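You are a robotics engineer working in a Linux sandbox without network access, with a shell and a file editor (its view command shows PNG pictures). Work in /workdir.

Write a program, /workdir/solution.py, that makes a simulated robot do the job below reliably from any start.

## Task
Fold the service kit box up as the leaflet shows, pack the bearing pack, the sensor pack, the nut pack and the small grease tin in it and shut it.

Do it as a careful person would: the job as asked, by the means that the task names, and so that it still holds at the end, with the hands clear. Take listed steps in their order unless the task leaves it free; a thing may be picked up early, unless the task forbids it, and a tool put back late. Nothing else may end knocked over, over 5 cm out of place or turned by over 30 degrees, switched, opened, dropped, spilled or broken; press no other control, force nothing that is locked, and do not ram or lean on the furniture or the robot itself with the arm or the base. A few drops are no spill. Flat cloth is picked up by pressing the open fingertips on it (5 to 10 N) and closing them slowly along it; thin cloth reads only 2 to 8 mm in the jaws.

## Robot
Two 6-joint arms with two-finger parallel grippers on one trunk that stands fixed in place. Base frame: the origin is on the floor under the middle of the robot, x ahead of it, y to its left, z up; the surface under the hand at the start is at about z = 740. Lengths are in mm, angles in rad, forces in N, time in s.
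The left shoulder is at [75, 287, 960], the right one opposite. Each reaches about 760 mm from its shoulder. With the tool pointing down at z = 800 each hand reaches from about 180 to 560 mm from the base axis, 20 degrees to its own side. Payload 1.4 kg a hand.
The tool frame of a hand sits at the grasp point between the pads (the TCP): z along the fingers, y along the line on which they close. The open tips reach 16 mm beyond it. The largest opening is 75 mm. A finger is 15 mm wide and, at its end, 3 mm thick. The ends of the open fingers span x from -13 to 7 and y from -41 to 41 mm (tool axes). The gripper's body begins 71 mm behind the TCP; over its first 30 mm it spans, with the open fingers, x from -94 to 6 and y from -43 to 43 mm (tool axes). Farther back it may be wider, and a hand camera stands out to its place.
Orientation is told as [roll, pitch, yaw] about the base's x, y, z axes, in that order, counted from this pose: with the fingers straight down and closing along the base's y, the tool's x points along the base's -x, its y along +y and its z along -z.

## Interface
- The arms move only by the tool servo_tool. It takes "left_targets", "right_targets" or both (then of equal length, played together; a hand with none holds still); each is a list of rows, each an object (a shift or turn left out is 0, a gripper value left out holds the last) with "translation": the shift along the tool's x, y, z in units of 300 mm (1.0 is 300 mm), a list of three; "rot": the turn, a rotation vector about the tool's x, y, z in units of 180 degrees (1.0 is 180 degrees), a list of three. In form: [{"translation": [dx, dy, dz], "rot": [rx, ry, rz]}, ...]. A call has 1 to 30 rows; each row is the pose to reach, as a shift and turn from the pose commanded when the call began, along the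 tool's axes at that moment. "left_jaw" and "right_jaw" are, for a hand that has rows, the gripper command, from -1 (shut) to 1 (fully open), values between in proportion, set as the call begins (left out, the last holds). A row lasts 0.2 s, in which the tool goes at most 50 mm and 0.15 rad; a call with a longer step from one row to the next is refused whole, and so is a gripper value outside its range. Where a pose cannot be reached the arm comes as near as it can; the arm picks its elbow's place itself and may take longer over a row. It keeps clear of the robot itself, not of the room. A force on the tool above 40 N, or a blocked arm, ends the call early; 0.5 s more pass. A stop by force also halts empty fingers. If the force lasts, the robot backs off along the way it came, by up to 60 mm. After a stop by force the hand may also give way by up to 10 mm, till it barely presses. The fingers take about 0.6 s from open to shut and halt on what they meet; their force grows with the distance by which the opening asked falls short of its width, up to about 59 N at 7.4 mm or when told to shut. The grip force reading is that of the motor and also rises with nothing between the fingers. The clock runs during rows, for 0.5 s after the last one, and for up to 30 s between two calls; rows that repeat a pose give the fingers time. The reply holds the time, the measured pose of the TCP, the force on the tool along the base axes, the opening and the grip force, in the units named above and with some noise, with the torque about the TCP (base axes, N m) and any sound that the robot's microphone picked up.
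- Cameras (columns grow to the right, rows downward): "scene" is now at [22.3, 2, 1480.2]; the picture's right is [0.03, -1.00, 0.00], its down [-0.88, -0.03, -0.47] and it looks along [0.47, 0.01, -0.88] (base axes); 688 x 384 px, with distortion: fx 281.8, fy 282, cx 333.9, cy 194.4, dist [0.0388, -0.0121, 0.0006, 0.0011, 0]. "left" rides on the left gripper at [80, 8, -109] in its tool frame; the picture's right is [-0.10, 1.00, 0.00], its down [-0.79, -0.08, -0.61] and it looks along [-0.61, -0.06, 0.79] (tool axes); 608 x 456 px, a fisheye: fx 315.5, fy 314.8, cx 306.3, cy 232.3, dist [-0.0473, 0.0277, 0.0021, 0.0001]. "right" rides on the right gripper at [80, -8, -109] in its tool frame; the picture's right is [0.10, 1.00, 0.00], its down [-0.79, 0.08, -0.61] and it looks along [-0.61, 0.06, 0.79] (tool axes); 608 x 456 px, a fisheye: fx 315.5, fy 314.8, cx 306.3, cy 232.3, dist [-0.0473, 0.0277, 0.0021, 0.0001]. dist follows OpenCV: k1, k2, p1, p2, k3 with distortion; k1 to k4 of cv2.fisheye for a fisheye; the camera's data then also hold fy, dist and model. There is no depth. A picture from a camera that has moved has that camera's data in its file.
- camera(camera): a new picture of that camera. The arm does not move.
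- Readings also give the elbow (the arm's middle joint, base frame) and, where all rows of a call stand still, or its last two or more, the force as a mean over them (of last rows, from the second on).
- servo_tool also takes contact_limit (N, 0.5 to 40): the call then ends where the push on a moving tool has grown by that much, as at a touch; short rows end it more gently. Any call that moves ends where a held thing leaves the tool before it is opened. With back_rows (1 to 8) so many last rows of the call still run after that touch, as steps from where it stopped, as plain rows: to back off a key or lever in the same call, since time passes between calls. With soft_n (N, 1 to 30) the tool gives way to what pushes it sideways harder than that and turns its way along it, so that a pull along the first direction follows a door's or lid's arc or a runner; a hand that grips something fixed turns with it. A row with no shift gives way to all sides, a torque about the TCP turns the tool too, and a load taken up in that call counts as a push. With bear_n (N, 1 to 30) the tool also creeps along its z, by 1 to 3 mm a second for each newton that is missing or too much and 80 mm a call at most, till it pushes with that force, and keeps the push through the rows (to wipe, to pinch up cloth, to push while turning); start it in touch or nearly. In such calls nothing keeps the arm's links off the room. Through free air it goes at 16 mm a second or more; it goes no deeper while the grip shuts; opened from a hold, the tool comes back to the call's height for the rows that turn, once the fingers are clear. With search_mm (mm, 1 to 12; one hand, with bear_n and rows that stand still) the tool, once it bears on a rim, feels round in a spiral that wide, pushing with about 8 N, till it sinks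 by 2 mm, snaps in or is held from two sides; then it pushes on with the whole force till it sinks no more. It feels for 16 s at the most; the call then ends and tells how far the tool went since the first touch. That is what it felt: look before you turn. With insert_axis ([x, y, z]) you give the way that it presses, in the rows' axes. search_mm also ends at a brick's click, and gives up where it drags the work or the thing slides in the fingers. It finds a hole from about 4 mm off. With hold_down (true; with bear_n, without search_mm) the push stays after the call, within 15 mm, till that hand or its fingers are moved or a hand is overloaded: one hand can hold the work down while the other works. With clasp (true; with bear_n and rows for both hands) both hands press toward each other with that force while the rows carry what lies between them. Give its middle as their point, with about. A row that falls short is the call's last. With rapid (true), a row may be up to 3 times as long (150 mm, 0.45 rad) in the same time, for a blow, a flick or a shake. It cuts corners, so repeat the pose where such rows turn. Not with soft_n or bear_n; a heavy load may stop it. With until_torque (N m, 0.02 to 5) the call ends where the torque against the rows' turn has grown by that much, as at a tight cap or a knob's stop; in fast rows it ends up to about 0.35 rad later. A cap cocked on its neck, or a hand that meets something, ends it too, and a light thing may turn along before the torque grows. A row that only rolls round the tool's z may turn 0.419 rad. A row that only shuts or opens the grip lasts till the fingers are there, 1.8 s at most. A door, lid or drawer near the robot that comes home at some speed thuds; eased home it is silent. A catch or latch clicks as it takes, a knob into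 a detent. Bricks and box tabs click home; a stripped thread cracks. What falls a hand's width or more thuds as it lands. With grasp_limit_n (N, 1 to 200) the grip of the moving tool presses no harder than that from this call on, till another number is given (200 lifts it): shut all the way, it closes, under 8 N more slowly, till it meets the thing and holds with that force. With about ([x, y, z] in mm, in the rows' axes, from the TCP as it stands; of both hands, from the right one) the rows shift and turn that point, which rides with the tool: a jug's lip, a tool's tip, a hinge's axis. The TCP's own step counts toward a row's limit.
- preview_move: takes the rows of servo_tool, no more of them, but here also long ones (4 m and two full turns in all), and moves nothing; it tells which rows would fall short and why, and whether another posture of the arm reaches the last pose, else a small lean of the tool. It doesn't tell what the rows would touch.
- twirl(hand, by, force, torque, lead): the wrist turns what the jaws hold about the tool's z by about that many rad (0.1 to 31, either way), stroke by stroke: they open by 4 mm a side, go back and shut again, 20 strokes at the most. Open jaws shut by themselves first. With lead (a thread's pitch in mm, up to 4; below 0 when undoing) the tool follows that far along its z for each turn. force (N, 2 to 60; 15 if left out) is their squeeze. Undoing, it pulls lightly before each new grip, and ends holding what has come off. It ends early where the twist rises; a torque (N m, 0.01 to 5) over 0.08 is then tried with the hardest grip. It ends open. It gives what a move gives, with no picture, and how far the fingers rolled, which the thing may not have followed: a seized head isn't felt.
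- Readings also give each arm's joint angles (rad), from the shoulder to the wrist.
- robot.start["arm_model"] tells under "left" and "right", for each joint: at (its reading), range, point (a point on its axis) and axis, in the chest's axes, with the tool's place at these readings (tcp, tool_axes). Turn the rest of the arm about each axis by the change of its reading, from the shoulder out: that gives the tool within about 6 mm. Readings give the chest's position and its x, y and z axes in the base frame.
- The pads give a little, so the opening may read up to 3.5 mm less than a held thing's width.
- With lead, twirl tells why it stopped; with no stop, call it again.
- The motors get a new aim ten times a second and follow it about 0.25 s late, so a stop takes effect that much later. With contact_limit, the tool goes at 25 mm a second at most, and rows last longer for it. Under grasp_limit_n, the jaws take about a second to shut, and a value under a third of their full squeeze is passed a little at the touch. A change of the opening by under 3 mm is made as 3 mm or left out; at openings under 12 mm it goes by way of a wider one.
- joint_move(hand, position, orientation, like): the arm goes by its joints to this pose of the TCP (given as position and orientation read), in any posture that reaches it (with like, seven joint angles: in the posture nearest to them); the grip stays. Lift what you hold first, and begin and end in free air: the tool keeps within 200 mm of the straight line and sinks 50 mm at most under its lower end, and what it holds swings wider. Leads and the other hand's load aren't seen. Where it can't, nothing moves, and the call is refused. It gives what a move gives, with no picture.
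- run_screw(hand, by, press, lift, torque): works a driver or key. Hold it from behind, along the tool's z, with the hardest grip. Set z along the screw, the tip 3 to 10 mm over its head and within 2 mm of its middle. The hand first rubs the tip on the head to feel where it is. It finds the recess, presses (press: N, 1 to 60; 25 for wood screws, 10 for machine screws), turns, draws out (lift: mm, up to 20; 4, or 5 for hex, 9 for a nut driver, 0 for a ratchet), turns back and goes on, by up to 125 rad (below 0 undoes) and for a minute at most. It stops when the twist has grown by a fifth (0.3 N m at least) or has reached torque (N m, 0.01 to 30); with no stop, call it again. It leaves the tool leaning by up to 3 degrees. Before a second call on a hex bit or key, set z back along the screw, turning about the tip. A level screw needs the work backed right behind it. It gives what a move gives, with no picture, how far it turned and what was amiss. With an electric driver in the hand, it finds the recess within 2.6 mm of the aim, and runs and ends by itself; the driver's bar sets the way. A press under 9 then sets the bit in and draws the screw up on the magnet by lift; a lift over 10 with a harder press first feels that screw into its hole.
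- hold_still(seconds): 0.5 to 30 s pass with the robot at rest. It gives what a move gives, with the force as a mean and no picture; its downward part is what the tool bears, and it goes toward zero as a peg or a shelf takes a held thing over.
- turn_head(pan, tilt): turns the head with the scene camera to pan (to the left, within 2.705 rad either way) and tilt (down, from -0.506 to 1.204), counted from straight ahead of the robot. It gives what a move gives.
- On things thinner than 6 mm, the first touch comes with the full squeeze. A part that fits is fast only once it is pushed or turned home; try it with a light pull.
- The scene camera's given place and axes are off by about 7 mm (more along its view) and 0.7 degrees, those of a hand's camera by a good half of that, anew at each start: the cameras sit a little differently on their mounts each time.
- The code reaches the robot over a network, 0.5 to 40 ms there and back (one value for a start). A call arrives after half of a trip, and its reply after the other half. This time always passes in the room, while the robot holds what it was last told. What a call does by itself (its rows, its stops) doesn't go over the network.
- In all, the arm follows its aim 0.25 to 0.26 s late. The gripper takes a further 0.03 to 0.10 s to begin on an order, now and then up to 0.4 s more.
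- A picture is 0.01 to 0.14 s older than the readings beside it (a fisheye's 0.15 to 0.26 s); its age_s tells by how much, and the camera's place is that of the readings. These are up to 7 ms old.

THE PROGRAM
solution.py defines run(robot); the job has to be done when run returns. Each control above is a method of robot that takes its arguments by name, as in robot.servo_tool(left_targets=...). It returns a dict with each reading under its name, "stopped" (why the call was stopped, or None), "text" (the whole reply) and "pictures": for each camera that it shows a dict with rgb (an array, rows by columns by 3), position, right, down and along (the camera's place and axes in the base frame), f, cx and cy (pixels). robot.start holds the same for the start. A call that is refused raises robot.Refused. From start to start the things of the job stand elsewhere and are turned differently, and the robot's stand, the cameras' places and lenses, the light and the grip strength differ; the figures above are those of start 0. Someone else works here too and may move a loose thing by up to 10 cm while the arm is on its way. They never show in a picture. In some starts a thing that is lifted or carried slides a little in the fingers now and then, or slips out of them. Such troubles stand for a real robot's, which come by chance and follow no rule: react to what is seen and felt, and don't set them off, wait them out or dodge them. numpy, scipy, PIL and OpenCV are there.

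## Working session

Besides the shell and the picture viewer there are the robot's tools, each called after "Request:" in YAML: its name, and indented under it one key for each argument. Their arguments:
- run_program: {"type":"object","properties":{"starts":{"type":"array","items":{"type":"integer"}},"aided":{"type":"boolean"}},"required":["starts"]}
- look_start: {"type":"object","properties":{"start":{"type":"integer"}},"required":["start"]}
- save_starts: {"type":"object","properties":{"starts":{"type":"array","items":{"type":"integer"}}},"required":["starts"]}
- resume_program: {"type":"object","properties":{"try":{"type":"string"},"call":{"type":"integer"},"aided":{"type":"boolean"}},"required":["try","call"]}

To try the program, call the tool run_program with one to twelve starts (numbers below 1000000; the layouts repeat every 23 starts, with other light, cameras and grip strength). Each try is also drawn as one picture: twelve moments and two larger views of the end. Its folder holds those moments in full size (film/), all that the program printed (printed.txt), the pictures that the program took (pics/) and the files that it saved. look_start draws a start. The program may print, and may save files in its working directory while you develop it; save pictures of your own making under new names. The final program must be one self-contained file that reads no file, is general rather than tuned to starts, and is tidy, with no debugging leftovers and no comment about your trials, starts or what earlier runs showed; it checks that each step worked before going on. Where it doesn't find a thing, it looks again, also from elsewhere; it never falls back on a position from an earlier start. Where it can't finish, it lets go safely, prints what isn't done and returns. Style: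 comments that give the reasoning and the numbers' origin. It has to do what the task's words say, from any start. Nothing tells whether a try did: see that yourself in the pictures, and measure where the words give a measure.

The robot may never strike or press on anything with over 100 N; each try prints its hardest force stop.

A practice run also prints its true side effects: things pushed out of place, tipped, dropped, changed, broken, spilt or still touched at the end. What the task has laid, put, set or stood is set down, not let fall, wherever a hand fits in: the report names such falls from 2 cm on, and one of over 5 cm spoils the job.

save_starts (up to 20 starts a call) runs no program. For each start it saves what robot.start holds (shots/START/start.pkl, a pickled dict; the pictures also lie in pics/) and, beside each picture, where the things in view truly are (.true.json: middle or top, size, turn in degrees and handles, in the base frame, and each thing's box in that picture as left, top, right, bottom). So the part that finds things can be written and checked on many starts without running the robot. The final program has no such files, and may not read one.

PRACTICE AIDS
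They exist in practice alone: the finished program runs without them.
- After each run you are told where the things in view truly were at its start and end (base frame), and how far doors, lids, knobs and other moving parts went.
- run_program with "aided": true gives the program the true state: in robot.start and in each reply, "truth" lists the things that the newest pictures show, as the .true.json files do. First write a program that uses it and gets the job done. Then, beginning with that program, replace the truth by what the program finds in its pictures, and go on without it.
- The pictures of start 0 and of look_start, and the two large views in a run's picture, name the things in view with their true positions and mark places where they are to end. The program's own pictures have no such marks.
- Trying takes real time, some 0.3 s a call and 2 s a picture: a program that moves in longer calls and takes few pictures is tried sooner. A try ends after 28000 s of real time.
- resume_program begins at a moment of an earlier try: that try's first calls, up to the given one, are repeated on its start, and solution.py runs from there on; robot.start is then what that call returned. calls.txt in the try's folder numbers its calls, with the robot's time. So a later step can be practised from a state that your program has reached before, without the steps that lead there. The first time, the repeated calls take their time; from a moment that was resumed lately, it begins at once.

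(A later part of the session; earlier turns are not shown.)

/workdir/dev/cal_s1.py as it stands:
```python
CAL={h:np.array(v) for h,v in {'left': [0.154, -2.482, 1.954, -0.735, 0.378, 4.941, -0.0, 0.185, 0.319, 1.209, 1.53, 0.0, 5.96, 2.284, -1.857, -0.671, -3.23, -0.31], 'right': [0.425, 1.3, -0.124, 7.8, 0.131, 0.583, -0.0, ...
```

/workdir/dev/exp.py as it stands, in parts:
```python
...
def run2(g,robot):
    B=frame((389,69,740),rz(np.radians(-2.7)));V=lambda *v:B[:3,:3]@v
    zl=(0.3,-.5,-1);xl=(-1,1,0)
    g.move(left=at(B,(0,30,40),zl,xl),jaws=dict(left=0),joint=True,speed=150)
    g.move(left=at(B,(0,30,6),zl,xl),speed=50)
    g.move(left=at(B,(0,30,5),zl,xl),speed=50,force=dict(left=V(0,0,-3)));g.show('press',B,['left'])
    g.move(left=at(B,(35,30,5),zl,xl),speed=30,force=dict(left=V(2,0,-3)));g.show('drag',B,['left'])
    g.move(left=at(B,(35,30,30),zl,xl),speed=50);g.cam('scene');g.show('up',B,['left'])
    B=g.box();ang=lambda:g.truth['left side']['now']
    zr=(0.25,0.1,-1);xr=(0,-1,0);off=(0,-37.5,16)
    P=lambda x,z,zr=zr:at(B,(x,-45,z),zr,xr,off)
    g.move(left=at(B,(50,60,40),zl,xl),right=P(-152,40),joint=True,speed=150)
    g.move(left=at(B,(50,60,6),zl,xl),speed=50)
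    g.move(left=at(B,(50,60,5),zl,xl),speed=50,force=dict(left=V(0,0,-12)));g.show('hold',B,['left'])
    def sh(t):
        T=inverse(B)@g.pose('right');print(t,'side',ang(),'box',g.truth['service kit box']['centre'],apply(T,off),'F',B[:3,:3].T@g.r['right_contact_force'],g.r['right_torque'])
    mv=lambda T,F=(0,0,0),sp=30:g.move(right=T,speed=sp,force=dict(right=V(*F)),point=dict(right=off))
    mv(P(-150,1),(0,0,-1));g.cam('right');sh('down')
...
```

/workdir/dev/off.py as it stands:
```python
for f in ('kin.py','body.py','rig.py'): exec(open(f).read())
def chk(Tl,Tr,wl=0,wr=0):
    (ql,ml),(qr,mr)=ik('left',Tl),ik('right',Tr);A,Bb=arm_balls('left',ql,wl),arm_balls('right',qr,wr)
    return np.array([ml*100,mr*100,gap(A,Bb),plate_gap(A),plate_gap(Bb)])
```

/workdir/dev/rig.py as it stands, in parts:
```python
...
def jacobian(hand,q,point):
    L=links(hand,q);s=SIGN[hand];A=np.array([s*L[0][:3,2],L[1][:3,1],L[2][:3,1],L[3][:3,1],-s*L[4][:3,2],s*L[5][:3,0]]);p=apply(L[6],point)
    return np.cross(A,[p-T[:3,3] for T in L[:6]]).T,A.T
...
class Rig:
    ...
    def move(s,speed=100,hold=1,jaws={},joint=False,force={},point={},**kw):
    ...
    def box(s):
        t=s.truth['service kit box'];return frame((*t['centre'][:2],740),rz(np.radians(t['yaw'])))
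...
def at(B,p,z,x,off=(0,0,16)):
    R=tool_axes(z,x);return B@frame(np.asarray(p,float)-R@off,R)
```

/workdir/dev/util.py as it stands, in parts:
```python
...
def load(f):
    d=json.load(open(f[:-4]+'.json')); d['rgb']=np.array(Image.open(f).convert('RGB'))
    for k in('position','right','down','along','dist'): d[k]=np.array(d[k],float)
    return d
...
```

Request:
run_program:
  starts: [1]
  aided: true

```text
start 1: the program crashed; ended at 16 s after 7 calls; force stops 0; side effects: none; picture: runs/012_start1/film.png
truly, at the start (base frame, mm): service kit box middle [389.0, 69.0, 741.0], turned -3.0 degrees; bearing pack middle [422.0, -259.0, 749.0], turned 171.0 degrees; service kit box inside top [389.0, 71.0, 743.0], turned -3.0 degrees; sensor pack middle [522.0, -142.0, 749.0], turned 13.0 degrees; nut pack middle [259.0, -225.0, 749.0], turned 166.0 degrees; small grease tin middle [281.0, -153.0, 749.0], turned -7.0 degrees; service kit box left side middle [272.0, 75.0, 741.0], turned to 0.0 degrees (shut 90.0, open 0.0); service kit box left front ear middle [267.0, -28.0, 741.0], turned to -0.0 degrees (shut 90.0, open 0.0); service kit box left back ear middle [277.0, 176.0, 741.0], turned to 0.0 degrees (shut 90.0, open 0.0); service kit box front wall middle [384.0, -33.0, 741.0], turned to -0.0 degrees (shut 90.0, open 0.0); service kit box wall top middle [383.0, -62.0, 741.0], turned to -0.0 degrees (shut 90.0, open 0.0); service kit box back wall middle [394.0, 171.0, 741.0], turned to -0.0 degrees (shut 90.0, open 0.0); service kit box inner wall middle [382.0, -90.0, 741.0], turned to -0.0 degrees (shut 90.0, open 0.0); service kit box left lid wing middle [292.0, 276.0, 741.0], turned to 0.0 degrees (shut 90.0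, open 0.0); service kit box right side middle [506.0, 64.0, 741.0], turned to 0.0 degrees (shut 90.0, open 0.0); service kit box right front ear middle [501.0, -39.0, 741.0], turned to -0.0 degrees (shut 90.0, open 0.0)
truly, at the end (base frame, mm): service kit box middle [389.0, 69.0, 742.0], turned -3.0 degrees; bearing pack middle [422.0, -259.0, 749.0], turned 171.0 degrees; service kit box inside top [389.0, 71.0, 743.0], turned -3.0 degrees; sensor pack middle [522.0, -142.0, 749.0], turned 13.0 degrees; nut pack middle [259.0, -225.0, 749.0], turned 166.0 degrees; small grease tin middle [281.0, -153.0, 749.0], turned -7.0 degrees; service kit box left front ear middle [268.0, -28.0, 742.0], turned to -0.0 degrees (shut 90.0, open 0.0); service kit box back wall middle [394.0, 171.0, 742.0], turned to 0.0 degrees (shut 90.0, open 0.0); service kit box right back ear middle [511.0, 165.0, 742.0], turned to 0.0 degrees (shut 90.0, open 0.0); service kit box right side middle [506.0, 64.0, 742.0], turned to 0.0 degrees (shut 90.0, open 0.0); service kit box left side middle [272.0, 75.0, 742.0], turned to 0.0 degrees (shut 90.0, open 0.0); service kit box lid middle [399.0, 268.0, 742.0], turned to -0.0 degrees (shut 90.0, open 0.0); service kit box front wall middle [384.0, -33.0, 742.0], turned to -0.0 degrees (shut 90.0, open 0.0); service kit box right lid wing middle [505.0, 266.0, 742.0], turned to 0.0 degrees (shut 90.0, open 0.0); service kit box wall top middle [383.0, -62.0, 741.0], turned to -0.0 degrees (shut 90.0, open 0.0); service kit box inner wall middle [382.0, -90.0, 741.0], turned to -0.0 degrees (shut 90.0, open 0.0)
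truly, parts that move: service kit box left side turns from 90 (shut) to 0 (open) degrees: 0 at the start, 0 to 0 on the way, 0 at the end; service kit box left front ear turns from 90 (shut) to 0 (open) degrees: -0 at the start, -0 to -0 on the way, -0 at the end; service kit box left back ear turns from 90 (shut) to 0 (open) degrees: 0 at the start, 0 to 0 on the way, 0 at the end; service kit box front wall turns from 90 (shut) to 0 (open) degrees: -0 at the start, -0 to -0 on the way, -0 at the end; service kit box wall top turns from 90 (shut) to 0 (open) degrees: -0 at the start, -0 to -0 on the way, -0 at the end; service kit box back wall turns from 90 (shut) to 0 (open) degrees: -0 at the start, -0 to -0 on the way, 0 at the end; service kit box inner wall turns from 90 (shut) to 0 (open) degrees: -0 at the start, -0 to -0 on the way, -0 at the end; service kit box left lid wing turns from 90 (shut) to 0 (open) degrees: 0 at the start, 0 to 0 on the way, 0 at the end
press t=8.6 box [389.0, 69.0, 741.0] -3.0 0 |  | l tip [-3.1 31.8  6.2] lag [ 3.  -1.8 -1.3] F [-0.9  0.6  7. ] w 0.0
drag t=10.5 box [389.0, 69.0, 741.0] -3.0 0 |  | l tip [ 0.2 33.   5.5] lag [32.9 -2.9 -0.9] F [-7.2  1.9 11.5] w 0.0
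up t=11.8 box [389.0, 69.0, 742.0] -3.0 0 |  | l tip [35.9 28.2 33.2] lag [-1.   1.6 -3.2] F [ 0.4  0.3 -0.2] w 0.0
GAP arms,plate [ 77.2 -29.3]
STOP None ["right hand out of reach, approached as far as the arm can: row 20 (row 20: the arm would meet the robot's body; short by 18.0 mm and 0.052 rad)"]
Traceback (most recent call last):
  File "solution.py", line 184, in run
    try: run2(g,robot)
         ~~~~^^^^^^^^^
  File "solution.py", line 197, in run2
    g.move(left=at(B,(50,60,40),zl,xl),right=P(-152,40),joint=True,speed=150)
    ~~~~~~^^^^^^^^^^^^^^^^^^^^^^^^^^^^^^^^^^^^^^^^^^^^^^^^^^^^^^^^^^^^^^^^^^^
  File "solution.py", line 167, in move
    if odd: raise RuntimeError('short')
            ^^^^^^^^^^^^^^^^^^^^^^^^^^^
RuntimeError: short
```

```bash
cd /workdir/dev; cat > kfit.py <<'E'
exec(open('off.py').read())
import sys
np.set_printoptions(precision=2)
for f in sys.argv[1:]:
  for h,qc,q,F,M in pickle.load(open(f,'rb')):
    Jv,Jw=jacobian(h,q,(0,0,0));t=-(Jv.T@F/1000+Jw.T@M)
    print(h[0],'dq',(qc-q)*100,'tau',t,'K',np.where(abs(qc-q)>.008,t/(qc-q),0).round())
E
python3 kfit.py ../runs/012_start1/k.pkl
```

```text
l dq [-0.5   0.9   0.55 -1.38 -0.82 -0.35] tau [-0.26 -0.4  -0.41 -0.19  0.07 -0.04] K [  0. -44.   0.  14.  -8.   0.]
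l dq [-0.51  1.83  0.1  -1.47 -0.95 -0.41] tau [-0.1   1.28  0.63  0.11  0.15 -0.05] K [  0.  70.   0.  -7. -15.   0.]
l dq [-0.    3.24  0.94  0.51  1.19 -0.31] tau [-0.    2.3   1.1   0.19  0.23 -0.03] K [  0.  71. 117.   0.  20.   0.]
l dq [ -1.23   3.85  -2.03 -14.93   6.75  -3.33] tau [-0.65  2.5  -0.85 -1.53  0.76 -0.36] K [53. 65. 42. 10. 11. 11.]
l dq [-0.15 -0.63  0.15 -0.52  0.98 -0.48] tau [ 0.18 -0.03  0.06  0.06 -0.03  0.01] K [ 0.  0.  0.  0. -3.  0.]
l dq [-1.38 -0.54 -1.04  1.58 -0.53 -1.37] tau [ 0.26 -0.26 -0.19 -0.03 -0.1   0.01] K [-19.   0.  18.  -2.   0.  -1.]
r dq [ 20.55   6.24   6.52 -16.6    4.22  -6.28] tau [ 0.24  0.27  0.31  0.11 -0.13  0.02] K [ 1.  4.  5. -1. -3. -0.]
```

```bash
cd /workdir/dev; python3 - <<'E'
s=open('exp.py').read()
a=s.index("    g.move(left=at(B,(0,30,40)");b=s.index("    B=g.box();")
s=s[:a]+s[b:].replace("B=g.box();","").replace("zr=(0.25,0.1,-1)","zr=(0.12,0.1,-1)").replace("right=P(-152,40),joint=True,speed=150)","right=P(-120,30),joint=True,speed=150,jaws=dict(left=0));g.move(right=P(-150,12))")
open('exp.py','w').write(s)
E
cat kin.py body.py rig.py cal_s1.py exp.py > ../solution.py
```

```text
(no output)
```

Request:
run_program:
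  starts: [1]
  aided: true

```text
start 1: the program crashed; ended at 5 s after 1 calls; force stops 0; side effects: none; picture: runs/013_start1/film.png
truly, at the start (base frame, mm): service kit box middle [389.0, 69.0, 741.0], turned -3.0 degrees; bearing pack middle [422.0, -259.0, 749.0], turned 171.0 degrees; service kit box inside top [389.0, 71.0, 743.0], turned -3.0 degrees; sensor pack middle [522.0, -142.0, 749.0], turned 13.0 degrees; nut pack middle [259.0, -225.0, 749.0], turned 166.0 degrees; small grease tin middle [281.0, -153.0, 749.0], turned -7.0 degrees; service kit box left side middle [272.0, 75.0, 741.0], turned to 0.0 degrees (shut 90.0, open 0.0); service kit box left front ear middle [267.0, -28.0, 741.0], turned to -0.0 degrees (shut 90.0, open 0.0); service kit box left back ear middle [277.0, 176.0, 741.0], turned to 0.0 degrees (shut 90.0, open 0.0); service kit box front wall middle [384.0, -33.0, 741.0], turned to -0.0 degrees (shut 90.0, open 0.0); service kit box wall top middle [383.0, -62.0, 741.0], turned to -0.0 degrees (shut 90.0, open 0.0); service kit box back wall middle [394.0, 171.0, 741.0], turned to -0.0 degrees (shut 90.0, open 0.0); service kit box inner wall middle [382.0, -90.0, 741.0], turned to -0.0 degrees (shut 90.0, open 0.0); service kit box left lid wing middle [292.0, 276.0, 741.0], turned to 0.0 degrees (shut 90.0, open 0.0); service kit box right side middle [506.0, 64.0, 741.0], turned to 0.0 degrees (shut 90.0, open 0.0); service kit box right front ear middle [501.0, -39.0, 741.0], turned to -0.0 degrees (shut 90.0, open 0.0)
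truly, at the end (base frame, mm): service kit box middle [389.0, 69.0, 741.0], turned -3.0 degrees; bearing pack middle [422.0, -259.0, 749.0], turned 171.0 degrees; service kit box inside top [389.0, 71.0, 743.0], turned -3.0 degrees; sensor pack middle [522.0, -142.0, 749.0], turned 13.0 degrees; nut pack middle [259.0, -225.0, 749.0], turned 166.0 degrees; small grease tin middle [281.0, -153.0, 749.0], turned -7.0 degrees; service kit box left front ear middle [267.0, -28.0, 741.0], turned to -0.0 degrees (shut 90.0, open 0.0); service kit box back wall middle [394.0, 171.0, 741.0], turned to -0.0 degrees (shut 90.0, open 0.0); service kit box left side middle [272.0, 75.0, 741.0], turned to 0.0 degrees (shut 90.0, open 0.0); service kit box right back ear middle [511.0, 165.0, 741.0], turned to 0.0 degrees (shut 90.0, open 0.0); service kit box right side middle [506.0, 64.0, 741.0], turned to 0.0 degrees (shut 90.0, open 0.0); service kit box front wall middle [384.0, -33.0, 741.0], turned to -0.0 degrees (shut 90.0, open 0.0); service kit box lid middle [399.0, 268.0, 741.0], turned to 0.0 degrees (shut 90.0, open 0.0); service kit box wall top middle [383.0, -62.0, 741.0], turned to -0.0 degrees (shut 90.0, open 0.0); service kit box right lid wing middle [505.0, 266.0, 741.0], turned to 0.0 degrees (shut 90.0, open 0.0); service kit box left back ear middle [277.0, 176.0, 741.0], turned to 0.0 degrees (shut 90.0, open 0.0)
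truly, parts that move: service kit box left side turns from 90 (shut) to 0 (open) degrees: 0 at the start, 0 to 0 on the way, 0 at the end; service kit box left front ear turns from 90 (shut) to 0 (open) degrees: -0 at the start, -0 to -0 on the way, -0 at the end; service kit box left back ear turns from 90 (shut) to 0 (open) degrees: 0 at the start, 0 to 0 on the way, 0 at the end; service kit box front wall turns from 90 (shut) to 0 (open) degrees: -0 at the start, -0 to -0 on the way, -0 at the end; service kit box wall top turns from 90 (shut) to 0 (open) degrees: -0 at the start, -0 to -0 on the way, -0 at the end; service kit box back wall turns from 90 (shut) to 0 (open) degrees: -0 at the start, -0 to -0 on the way, -0 at the end; service kit box inner wall turns from 90 (shut) to 0 (open) degrees: -0 at the start, -0 to -0 on the way, -0 at the end; service kit box left lid wing turns from 90 (shut) to 0 (open) degrees: 0 at the start, 0 to 0 on the way, 0 at the end
GAP arms,plate [22.4 -3. ]
STOP None ["right hand out of reach, approached as far as the arm can: row 24 (row 24: the arm would meet the robot's body; short by 11.0 mm and 0.035 rad)"]
Traceback (most recent call last):
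  File "solution.py", line 184, in run
    try: run2(g,robot)
         ~~~~^^^^^^^^^
  File "solution.py", line 192, in run2
    g.move(left=at(B,(50,60,40),zl,xl),right=P(-120,30),joint=True,speed=150,jaws=dict(left=0));g.move(right=P(-150,12))
    ~~~~~~^^^^^^^^^^^^^^^^^^^^^^^^^^^^^^^^^^^^^^^^^^^^^^^^^^^^^^^^^^^^^^^^^^^^^^^^^^^^^^^^^^^^^
  File "solution.py", line 167, in move
    if odd: raise RuntimeError('short')
            ^^^^^^^^^^^^^^^^^^^^^^^^^^^
RuntimeError: short
```

```bash
cd /workdir/dev; ls -la; cat kin.py; cat body.py
```

```text
total 26244
drwxr-xr-x 2 agent agent     4096 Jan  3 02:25 .
drwxr-xr-x 7 agent agent     4096 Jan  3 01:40 ..
-rw-r--r-- 1 agent agent     1306 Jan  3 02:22 body.py
-rw-r--r-- 1 agent agent 26797060 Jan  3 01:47 cal1.pkl
-rw-r--r-- 1 agent agent      311 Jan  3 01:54 cal_s1.py
-rw-r--r-- 1 agent agent     1709 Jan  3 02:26 exp.py
-rw-r--r-- 1 agent agent     2114 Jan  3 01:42 exp_cal.py
-rw-r--r-- 1 agent agent     3348 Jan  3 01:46 fit0.py
-rw-r--r-- 1 agent agent     2002 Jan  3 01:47 fit1.py
-rw-r--r-- 1 agent agent     1479 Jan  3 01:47 fit2.py
-rw-r--r-- 1 agent agent      759 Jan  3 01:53 fit3.py
-rw-r--r-- 1 agent agent      286 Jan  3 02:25 kfit.py
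-rw-r--r-- 1 agent agent     2789 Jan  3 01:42 kin.py
-rw-r--r-- 1 agent agent      264 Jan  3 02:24 off.py
-rw-r--r-- 1 agent agent     5734 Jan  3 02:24 rig.py
-rw-r--r-- 1 agent agent      367 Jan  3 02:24 t.py
-rw-r--r-- 1 agent agent     2786 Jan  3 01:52 tips.py
-rw-r--r-- 1 agent agent     1747 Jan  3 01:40 util.py
import numpy as np
import cv2
from scipy.spatial.transform import Rotation as Rot
HANDS = ("left", "right")
DOWN = np.diag([-1.0, 1.0, -1.0])
SIGN = {"left": -1.0, "right": 1.0}
Q_LOW = np.array([-2.583, -1.536, 0.035, -1.536, 0.035, -2.059])
Q_HIGH = np.array([3.019, 2.059, 3.054, 1.536, 3.107, 2.059])

def unit(v):
    v = np.asarray(v, float)
    return v / np.linalg.norm(v)
def rotation(vector):
    return cv2.Rodrigues(np.asarray(vector, float))[0]
def rotvec(R):
    return Rot.from_matrix(R).as_rotvec()
def rx(a):
    c, s = np.cos(a), np.sin(a)
    return np.array([[1, 0, 0], [0, c, -s], [0, s, c]])
def ry(a):
    c, s = np.cos(a), np.sin(a)
    return np.array([[c, 0, s], [0, 1, 0], [-s, 0, c]])
def rz(a):
    c, s = np.cos(a), np.sin(a)
    return np.array([[c, -s, 0], [s, c, 0], [0, 0, 1]])
def frame(p=(0, 0, 0), R=None):
    T = np.eye(4)
    T[:3, 3] = p
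    if R is not None:
        T[:3, :3] = R
    return T
def inverse(T):
    return frame(-T[:3, :3].T @ T[:3, 3], T[:3, :3].T)
def apply(T, points):
    return np.asarray(points, float) @ T[:3, :3].T + T[:3, 3]
def blend(A, B, s):
    return frame(A[:3, 3] + s * (B[:3, 3] - A[:3, 3]), A[:3, :3] @ rotation(s * rotvec(A[:3, :3].T @ B[:3, :3])))
TOOL = np.array([[0.0, 0, 1], [0, 1, 0], [-1, 0, 0]])
def links(hand, q):
    s = SIGN[hand]
    T1 = frame((60, -300 * s, 960), rz(s * q[0]))
    T2 = T1 @ frame((20, 0, 0), ry(q[1]))
    T3 = T2 @ frame((0, 0, 264), ry(q[2] - np.pi / 2))
    T4 = T3 @ frame((245, 0, 60), ry(q[3]))
    T5 = T4 @ frame((73.9, 0, 0), rz(-s * (q[4] - np.pi / 2)))
    T6 = T5 @ frame((0, 0, 0), rx(s * q[5]))
    return T1, T2, T3, T4, T5, T6, T6 @ frame((166.4, 0, -44), TOOL)
def fk(hand, q):
    return links(hand, q)[-1]
def ik(hand, T):
    """joint angles and margin (rad; negative = not reachable)"""
    s = SIGN[hand]
    R = T[:3, :3]
    w = T[:3, 3] - 166.4 * R[:, 2] - 44 * R[:, 0] - (60, -300 * s, 960)
    a1 = np.arctan2(w[1], w[0])
    M = rz(-a1) @ R @ TOOL.T
    a5 = np.arcsin(np.clip(M[1, 0], -1, 1))
    phi = np.arctan2(-M[2, 0], M[0, 0])
    a6 = np.arctan2(-M[1, 2], M[1, 1])
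    r, z = np.hypot(w[0], w[1]) - 20 - 73.9 * np.cos(phi), w[2] + 73.9 * np.sin(phi)
    fore, d = np.hypot(245, 60), np.hypot(r, z)
    bend = np.arccos(np.clip((d * d - 264 ** 2 - fore ** 2) / (2 * 264 * fore), -1, 1))
    a2 = np.arctan2(r, z) - np.arctan2(fore * np.sin(bend), 264 + fore * np.cos(bend))
    a3 = bend + np.arctan2(60, 245)
    q = np.array([s * a1, a2, a3, (phi - a2 - a3 + 1.5 * np.pi) % (2 * np.pi) - np.pi, np.pi / 2 - s * a5, s * a6])
    return q, min((q - Q_LOW).min(), (Q_HIGH - q).min(), (264 + fore - 5 - d) / 100)
def tool_axes(z, x):
    z = unit(z); x = unit(np.asarray(x, float) - z * np.dot(x, z))
    return np.stack([x, np.cross(z, x), z], 1)
def _line(a,b,r,n): return [(*p,r) for p in np.linspace(a,b,n)]
def hand_balls(hand,opening):
    """balls (x,y,z,r) in the tool frame"""
    g=opening/2;w=max(50,g+28);S=[]
    for s in(-1,1):
        for z,t,x0 in((14,3,-6),(7,4,-12),(0,5.3,-18),(-8,7,-23),(-16,9,-29),(-28,14.5,-37),(-42,20,-47),(-56,25,-66)):
            S+=_line((6-t/2,s*(g+t/2),z),(x0+t/2,s*(g+t/2),z),t/2,3 if z>5 else 4)
    for x in(-82,-57,-31,-5): S+=_line((x,12-w,-76),(x,w-12,-76),12.5,6)
    S+=_line((-44,0,-105),(-44,0,-180),31,4)
    y=-8*SIGN[hand]
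    S+=_line((-10,y,-112),(65,y,-114),10,5)+[(88,y,-119,24)]
    return np.array(S)
def arm_balls(hand,q,opening):
    L=links(hand,q);H=hand_balls(hand,opening)
    parts=[(L[6],H),(L[3],_line((0,-12,0),(0,12,0),33,2)+_line((20,0,30),(74,0,58),31,3)),(L[2],_line((0,0,0),(50,0,55),42,3)+_line((80,0,60),(235,0,60),33,7)),(L[1],_line((0,0,40),(0,0,240),42,6))]
    return np.vstack([np.c_[apply(T,np.array(S)[:,:3]),np.array(S)[:,3]] for T,S in parts])
def gap(A,B): return (np.linalg.norm(A[:,None,:3]-B[None,:,:3],axis=2)-A[:,None,3]-B[None,:,3]).min()
def plate_gap(A,front=168,top=893,bottom=873):
    A=A[:-6]
    d=np.c_[A[:,0]-front,abs(A[:,2]-(top+bottom)/2)-(top-bottom)/2]
    return (np.linalg.norm(np.maximum(d,0),axis=1)+np.minimum(d.max(1),0)-A[:,3]).min()
```

```bash
cd /workdir/dev; cat rig.py; cat cal_s1.py; cat exp.py; cat off.py; cat util.py
```

```text
import pickle
np.set_printoptions(precision=1,suppress=True,linewidth=170)
MOUNT={'left':frame((79.8,8.1,-109.1),Rot.from_matrix([[-.0977,-.7872,-.6089],[.9952,-.0774,-.0595],[0,-.6118,.791]]).as_matrix()),
       'right':frame((80.1,-7.4,-108.6),Rot.from_matrix([[.0975,-.7871,-.6091],[.9952,.0768,.06],[0,-.612,.7908]]).as_matrix())}
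def small(x): return frame(x[:3],rotation(np.asarray(x[3:6])/200))
def gravity(hand,q):
    L=links(hand,q);t=np.zeros(6);mom=np.zeros(3);tot=0
    for j,c,m,ax in((5,(70,0,0),.9,L[5][:3,0]*SIGN[hand]),(4,(0,0,0),0,-L[4][:3,2]*SIGN[hand]),(3,(40,0,0),.5,L[3][:3,1]),(2,(120,0,50),1.,L[2][:3,1]),(1,(0,0,130),1.2,L[1][:3,1])):
        mom=mom+m*apply(L[j],c);tot+=m;a=mom-tot*L[j][:3,3]
        t[j]=9.81e-3*(ax[1]*a[0]-ax[0]*a[1])
    return t
def true_pose(hand,q,x):
    S=frame((60,-300*SIGN[hand],960))
    return S@small(x[12:18])@inverse(S)@fk(hand,q+(x[:6]+gravity(hand,q)*x[6:12])/100)
FRICTION=np.array([.004,.009,.008,.006,.004,.006])
STIFF=np.array([80,80,80,10,10,10.])
def jacobian(hand,q,point):
    L=links(hand,q);s=SIGN[hand];A=np.array([s*L[0][:3,2],L[1][:3,1],L[2][:3,1],L[3][:3,1],-s*L[4][:3,2],s*L[5][:3,0]]);p=apply(L[6],point)
    return np.cross(A,[p-T[:3,3] for T in L[:6]]).T,A.T
def pose_of(r,h): return frame(r[h+'_position'],Rot.from_euler('xyz',r[h+'_orientation']).as_matrix()@DOWN)
class Rig:
    def __init__(s,robot,cal):
        s.robot=robot;s.cal=cal;s.r=robot.start;s.cmd={h:pose_of(s.r,h) for h in HANDS};s.truth={};s.note(s.r);s.log=[]
        s.aim={h:s.pose(h) for h in HANDS};s.push={h:np.zeros(6) for h in HANDS};s.klog=[]
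    def note(s,r):
        if 'left_position' in r: s.r=r
        for t in r.get('truth',[]): s.truth[t['name'].replace('service kit box ','')]=t
    def q(s,h): return ik(h,pose_of(s.r,h))[0]
    def pose(s,h): return true_pose(h,s.q(h),s.cal[h])
    def joints_for(s,h,T):
        W=T
        for i in range(4):
            q,m=ik(h,W);W=W@inverse(true_pose(h,q,s.cal[h]))@T
        return ik(h,W)
    def move(s,speed=100,hold=1,jaws={},joint=False,force={},point={},**kw):
        paths={h:kw.pop(h) for h in HANDS if h in kw}
        paths={h:[s.aim[h]]+(list(p) if isinstance(p,list) else [p]) for h,p in paths.items()}
        n=max(len(p) for p in paths.values());Q={h:[] for h in paths}
        for h,p in paths.items():
            p+= [p[-1]]*(n-len(p))
            m=min(s.joints_for(h,T)[1] for T in p[1:])
            if m<0.02: print('MARGIN',h,m,s.joints_for(h,p[-1])[0].round(2).tolist())
        for i in range(n-1):
            k=1
            for h,p in paths.items():
                a,b=p[i],p[i+1];ang=np.linalg.norm(rotvec(a[:3,:3].T@b[:3,:3]))
                if joint: ang=max(ang,abs(s.joints_for(h,a)[0]-s.joints_for(h,b)[0]).sum()*.8)
                k=max(k,int(np.ceil(max(np.linalg.norm(a[:3,3]-b[:3,3])/(speed*.2),ang/min(.12,speed*.002)))))
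            for h,p in paths.items():
                qa,qb=s.joints_for(h,p[i])[0],s.joints_for(h,p[i+1])[0]
                Q[h]+=[qa+(qb-qa)*(j+1)/k if joint else s.joints_for(h,blend(p[i],p[i+1],(j+1)/k))[0] for j in range(k)]
        P={}
        for h in paths:
            prev=s.joints_for(h,s.aim[h])[0];f=np.clip(ik(h,s.cmd[h])[0]-prev-s.push[h],-FRICTION,FRICTION);P[h]=[]
            F=np.array(force.get(h,(0,0,0)),float);p0=s.push[h]
            for i,q in enumerate(Q[h]+[Q[h][-1]]*max(hold,4 if len(Q[h])<3 else 0)):
                Fi=F if F.ndim==1 else np.array([np.interp(i+1,np.linspace(0,len(Q[h]),len(F)),F[:,k]) for k in range(3)])
                want=jacobian(h,q,point.get(h,(0,0,16)))[0].T@Fi/1000/STIFF;s.push[h]=s.push[h]+np.clip(want-s.push[h],-.03,.03)
                f=np.clip(f+(q-prev)*3,-FRICTION,FRICTION);prev=q;P[h].append(fk(h,q+f+s.push[h]))
            s.aim[h]=paths[h][-1]
        W={h:jaws.get(h,s.r[h+'_opening']) for h in HANDS};G=[]
        for i in range(0,len(P[h]),2):
            A={k:arm_balls(k,ik(k,P[k][i] if k in P else s.cmd[k])[0],W[k]) for k in HANDS};G.append((gap(*A.values()),min(plate_gap(A[k]) for k in P)))
        G=np.min(G,0)
        if G[0]<8 or G[1]<15: print('GAP arms,plate',G)
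        for h,w in jaws.items(): kw[h+'_jaw']=w/37.5-1
        for i in range(0,len(P[h]),30):
            for h in P:
                I=inverse(s.cmd[h]);kw[h+'_targets']=[dict(translation=list((I@p)[:3,3]/300),rot=list(rotvec((I@p)[:3,:3])/np.pi)) for p in P[h][i:i+30]]
                s.cmd[h]=P[h][i:i+30][-1]
            r=s.robot.servo_tool(**kw);s.note(r)
            for h in P: s.klog.append((h,ik(h,s.cmd[h])[0],s.q(h),r[h+'_contact_force'],r[h+'_torque']))
            odd=[f'{k}: {r[k]}' for k in r if 'reach' in k]
            if r['stopped'] or odd:
                print('STOP',r['stopped'],odd)
                for h in P: s.cmd[h]=pose_of(r,h);s.aim[h]=s.pose(h)
                if odd: raise RuntimeError('short')
                break
        return r
    def cam(s,c):
        r=s.robot.camera(camera=c);s.note(r);s.log.append((c,s.r,r['pictures'][c],dict(s.truth)));return r['pictures'][c]
    def box(s):
        t=s.truth['service kit box'];return frame((*t['centre'][:2],740),rz(np.radians(t['yaw'])))
    def show(s,tag,B,hands=HANDS):
        t=s.truth['service kit box'];o=f"{tag} t={s.r['time_s']} box {t['centre']} {t['yaw']} {t['tilt']} | "+' '.join(f"{''.join(w[0] for w in k.split())}={v['now']:.0f}" for k,v in s.truth.items() if abs(v.get('now',0))>.4)
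        for h in hands:
            T=inverse(B)@s.pose(h);o+=f" | {h[0]} tip {apply(T,(0,0,16))} lag {B[:3,:3].T@(s.aim[h]-s.pose(h))[:3,3]} F {B[:3,:3].T@s.r[h+'_contact_force']} w {s.r[h+'_opening']}"
        print(o)
def at(B,p,z,x,off=(0,0,16)):
    R=tool_axes(z,x);return B@frame(np.asarray(p,float)-R@off,R)
CAL={h:np.array(v) for h,v in {'left': [0.154, -2.482, 1.954, -0.735, 0.378, 4.941, -0.0, 0.185, 0.319, 1.209, 1.53, 0.0, 5.96, 2.284, -1.857, -0.671, -3.23, -0.31], 'right': [0.425, 1.3, -0.124, 7.8, 0.131, 0.583, -0.0, 0.077, -0.164, 1.321, 0.751, 0.0, 18.013, -1.716, -1.458, -0.724, -3.672, 0.85]}.items()}
def run(robot):
    g=Rig(robot,CAL)
    try: run2(g,robot)
    finally: pickle.dump(g.klog,open('k.pkl','wb'))
def run2(g,robot):
    B=frame((389,69,740),rz(np.radians(-2.7)));V=lambda *v:B[:3,:3]@v
    zl=(0.3,-.5,-1);xl=(-1,1,0)
    ang=lambda:g.truth['left side']['now']
    zr=(0.12,0.1,-1);xr=(0,-1,0);off=(0,-37.5,16)
    P=lambda x,z,zr=zr:at(B,(x,-45,z),zr,xr,off)
    g.move(left=at(B,(50,60,40),zl,xl),right=P(-120,30),joint=True,speed=150,jaws=dict(left=0));g.move(right=P(-150,12))
    g.move(left=at(B,(50,60,6),zl,xl),speed=50)
    g.move(left=at(B,(50,60,5),zl,xl),speed=50,force=dict(left=V(0,0,-12)));g.show('hold',B,['left'])
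    def sh(t):
        T=inverse(B)@g.pose('right');print(t,'side',ang(),'box',g.truth['service kit box']['centre'],apply(T,off),'F',B[:3,:3].T@g.r['right_contact_force'],g.r['right_torque'])
    mv=lambda T,F=(0,0,0),sp=30:g.move(right=T,speed=sp,force=dict(right=V(*F)),point=dict(right=off))
    mv(P(-150,1),(0,0,-1));g.cam('right');sh('down')
    for push in (3,5,8):
        mv(P(-143,1),(1,0,-1));mv(P(-143,1),(push,0,-1));sh(f'push{push}')
        for z in (2,5,8,12,16):
            mv(P(-143+z*z/100,z),(push,0,0),15);sh(f'z{z}')
        if ang()>12: break
        mv(P(-150,20));mv(P(-150,1),(0,0,-1));sh('retry')
    g.cam('right')
    mv(P(-150,14));sh('off')
    mv(P(-150,3));sh('off')
    for a in (30,60,90,120):
        arc=[P(-91.5-35*np.cos(t)-2*np.sin(t),1.5+35*np.sin(t)) for t in np.radians(np.arange(0,min(a,90)+1,15))]
        if a>90: arc+=[P(-70,30)]
        mv(arc,sp=40);sh(f'arc{a}')
        mv(arc[::-1]+[P(-140,3)],sp=40);sh('rel')
    g.cam('right')
    for i in range(3): g.note(robot.hold_still(seconds=10));g.show('wait',B,[])
for f in ('kin.py','body.py','rig.py'): exec(open(f).read())
def chk(Tl,Tr,wl=0,wr=0):
    (ql,ml),(qr,mr)=ik('left',Tl),ik('right',Tr);A,Bb=arm_balls('left',ql,wl),arm_balls('right',qr,wr)
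    return np.array([ml*100,mr*100,gap(A,Bb),plate_gap(A),plate_gap(Bb)])
import json,glob,numpy as np,cv2,pickle
from PIL import Image
from scipy.spatial.transform import Rotation as Rot
np.set_printoptions(precision=2,suppress=True,linewidth=170)
def load(f):
    d=json.load(open(f[:-4]+'.json')); d['rgb']=np.array(Image.open(f).convert('RGB'))
    for k in('position','right','down','along','dist'): d[k]=np.array(d[k],float)
    return d
def pose(p):
    R=np.stack([p['right'],p['down'],p['along']],1); U,_,V=np.linalg.svd(R)
    T=np.eye(4);T[:3,:3]=U@V;T[:3,3]=p['position'];return T
def proj(p,T,X):
    c=(X-T[:3,3])@T[:3,:3]; d=p['dist']
    if p['model']=='fisheye':
        r=np.hypot(c[...,0],c[...,1])+1e-9; th=np.arctan2(r,c[...,2]); t2=th*th
        k=th*(1+t2*(d[0]+t2*(d[1]+t2*(d[2]+t2*d[3]))))/r
        return np.stack([p['cx']+p['f']*k*c[...,0],p['cy']+p['fy']*k*c[...,1]],-1)
    x=c[...,0]/c[...,2];y=c[...,1]/c[...,2];r2=x*x+y*y;k=1+r2*(d[0]+r2*(d[1]+r2*d[4]))
    return np.stack([p['cx']+p['f']*(x*k+2*d[2]*x*y+d[3]*(r2+2*x*x)),p['cy']+p['fy']*(y*k+d[2]*(r2+2*y*y)+2*d[3]*x*y)],-1)
def boxT(x,y,a,z=740):
    T=np.eye(4);T[:3,:3]=Rot.from_euler('z',a).as_matrix();T[:3,3]=x,y,z;return T
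def topview(p,T,B,z=3,s=2,xr=(-170,170),yr=(-220,350)):
    xs=np.arange(xr[1],xr[0],-1/s);ys=np.arange(yr[1],yr[0],-1/s)
    X,Y=np.meshgrid(xs,ys,indexing='ij');P=np.stack([X,Y,0*X+z],-1)@B[:3,:3].T+B[:3,3]
    uv=proj(p,T,P).astype(np.float32)
    return cv2.remap(p['rgb'],uv[...,0],uv[...,1],cv2.INTER_CUBIC)
def montage(ims,n,out):
    ims=[Image.fromarray(i) if isinstance(i,np.ndarray) else i for i in ims]
    w=max(i.width for i in ims);h=max(i.height for i in ims)
    M=Image.new('RGB',(w*n,h*((len(ims)+n-1)//n)))
    for i,im in enumerate(ims): M.paste(im,(w*(i%n),h*(i//n)))
    M.save(out)
```

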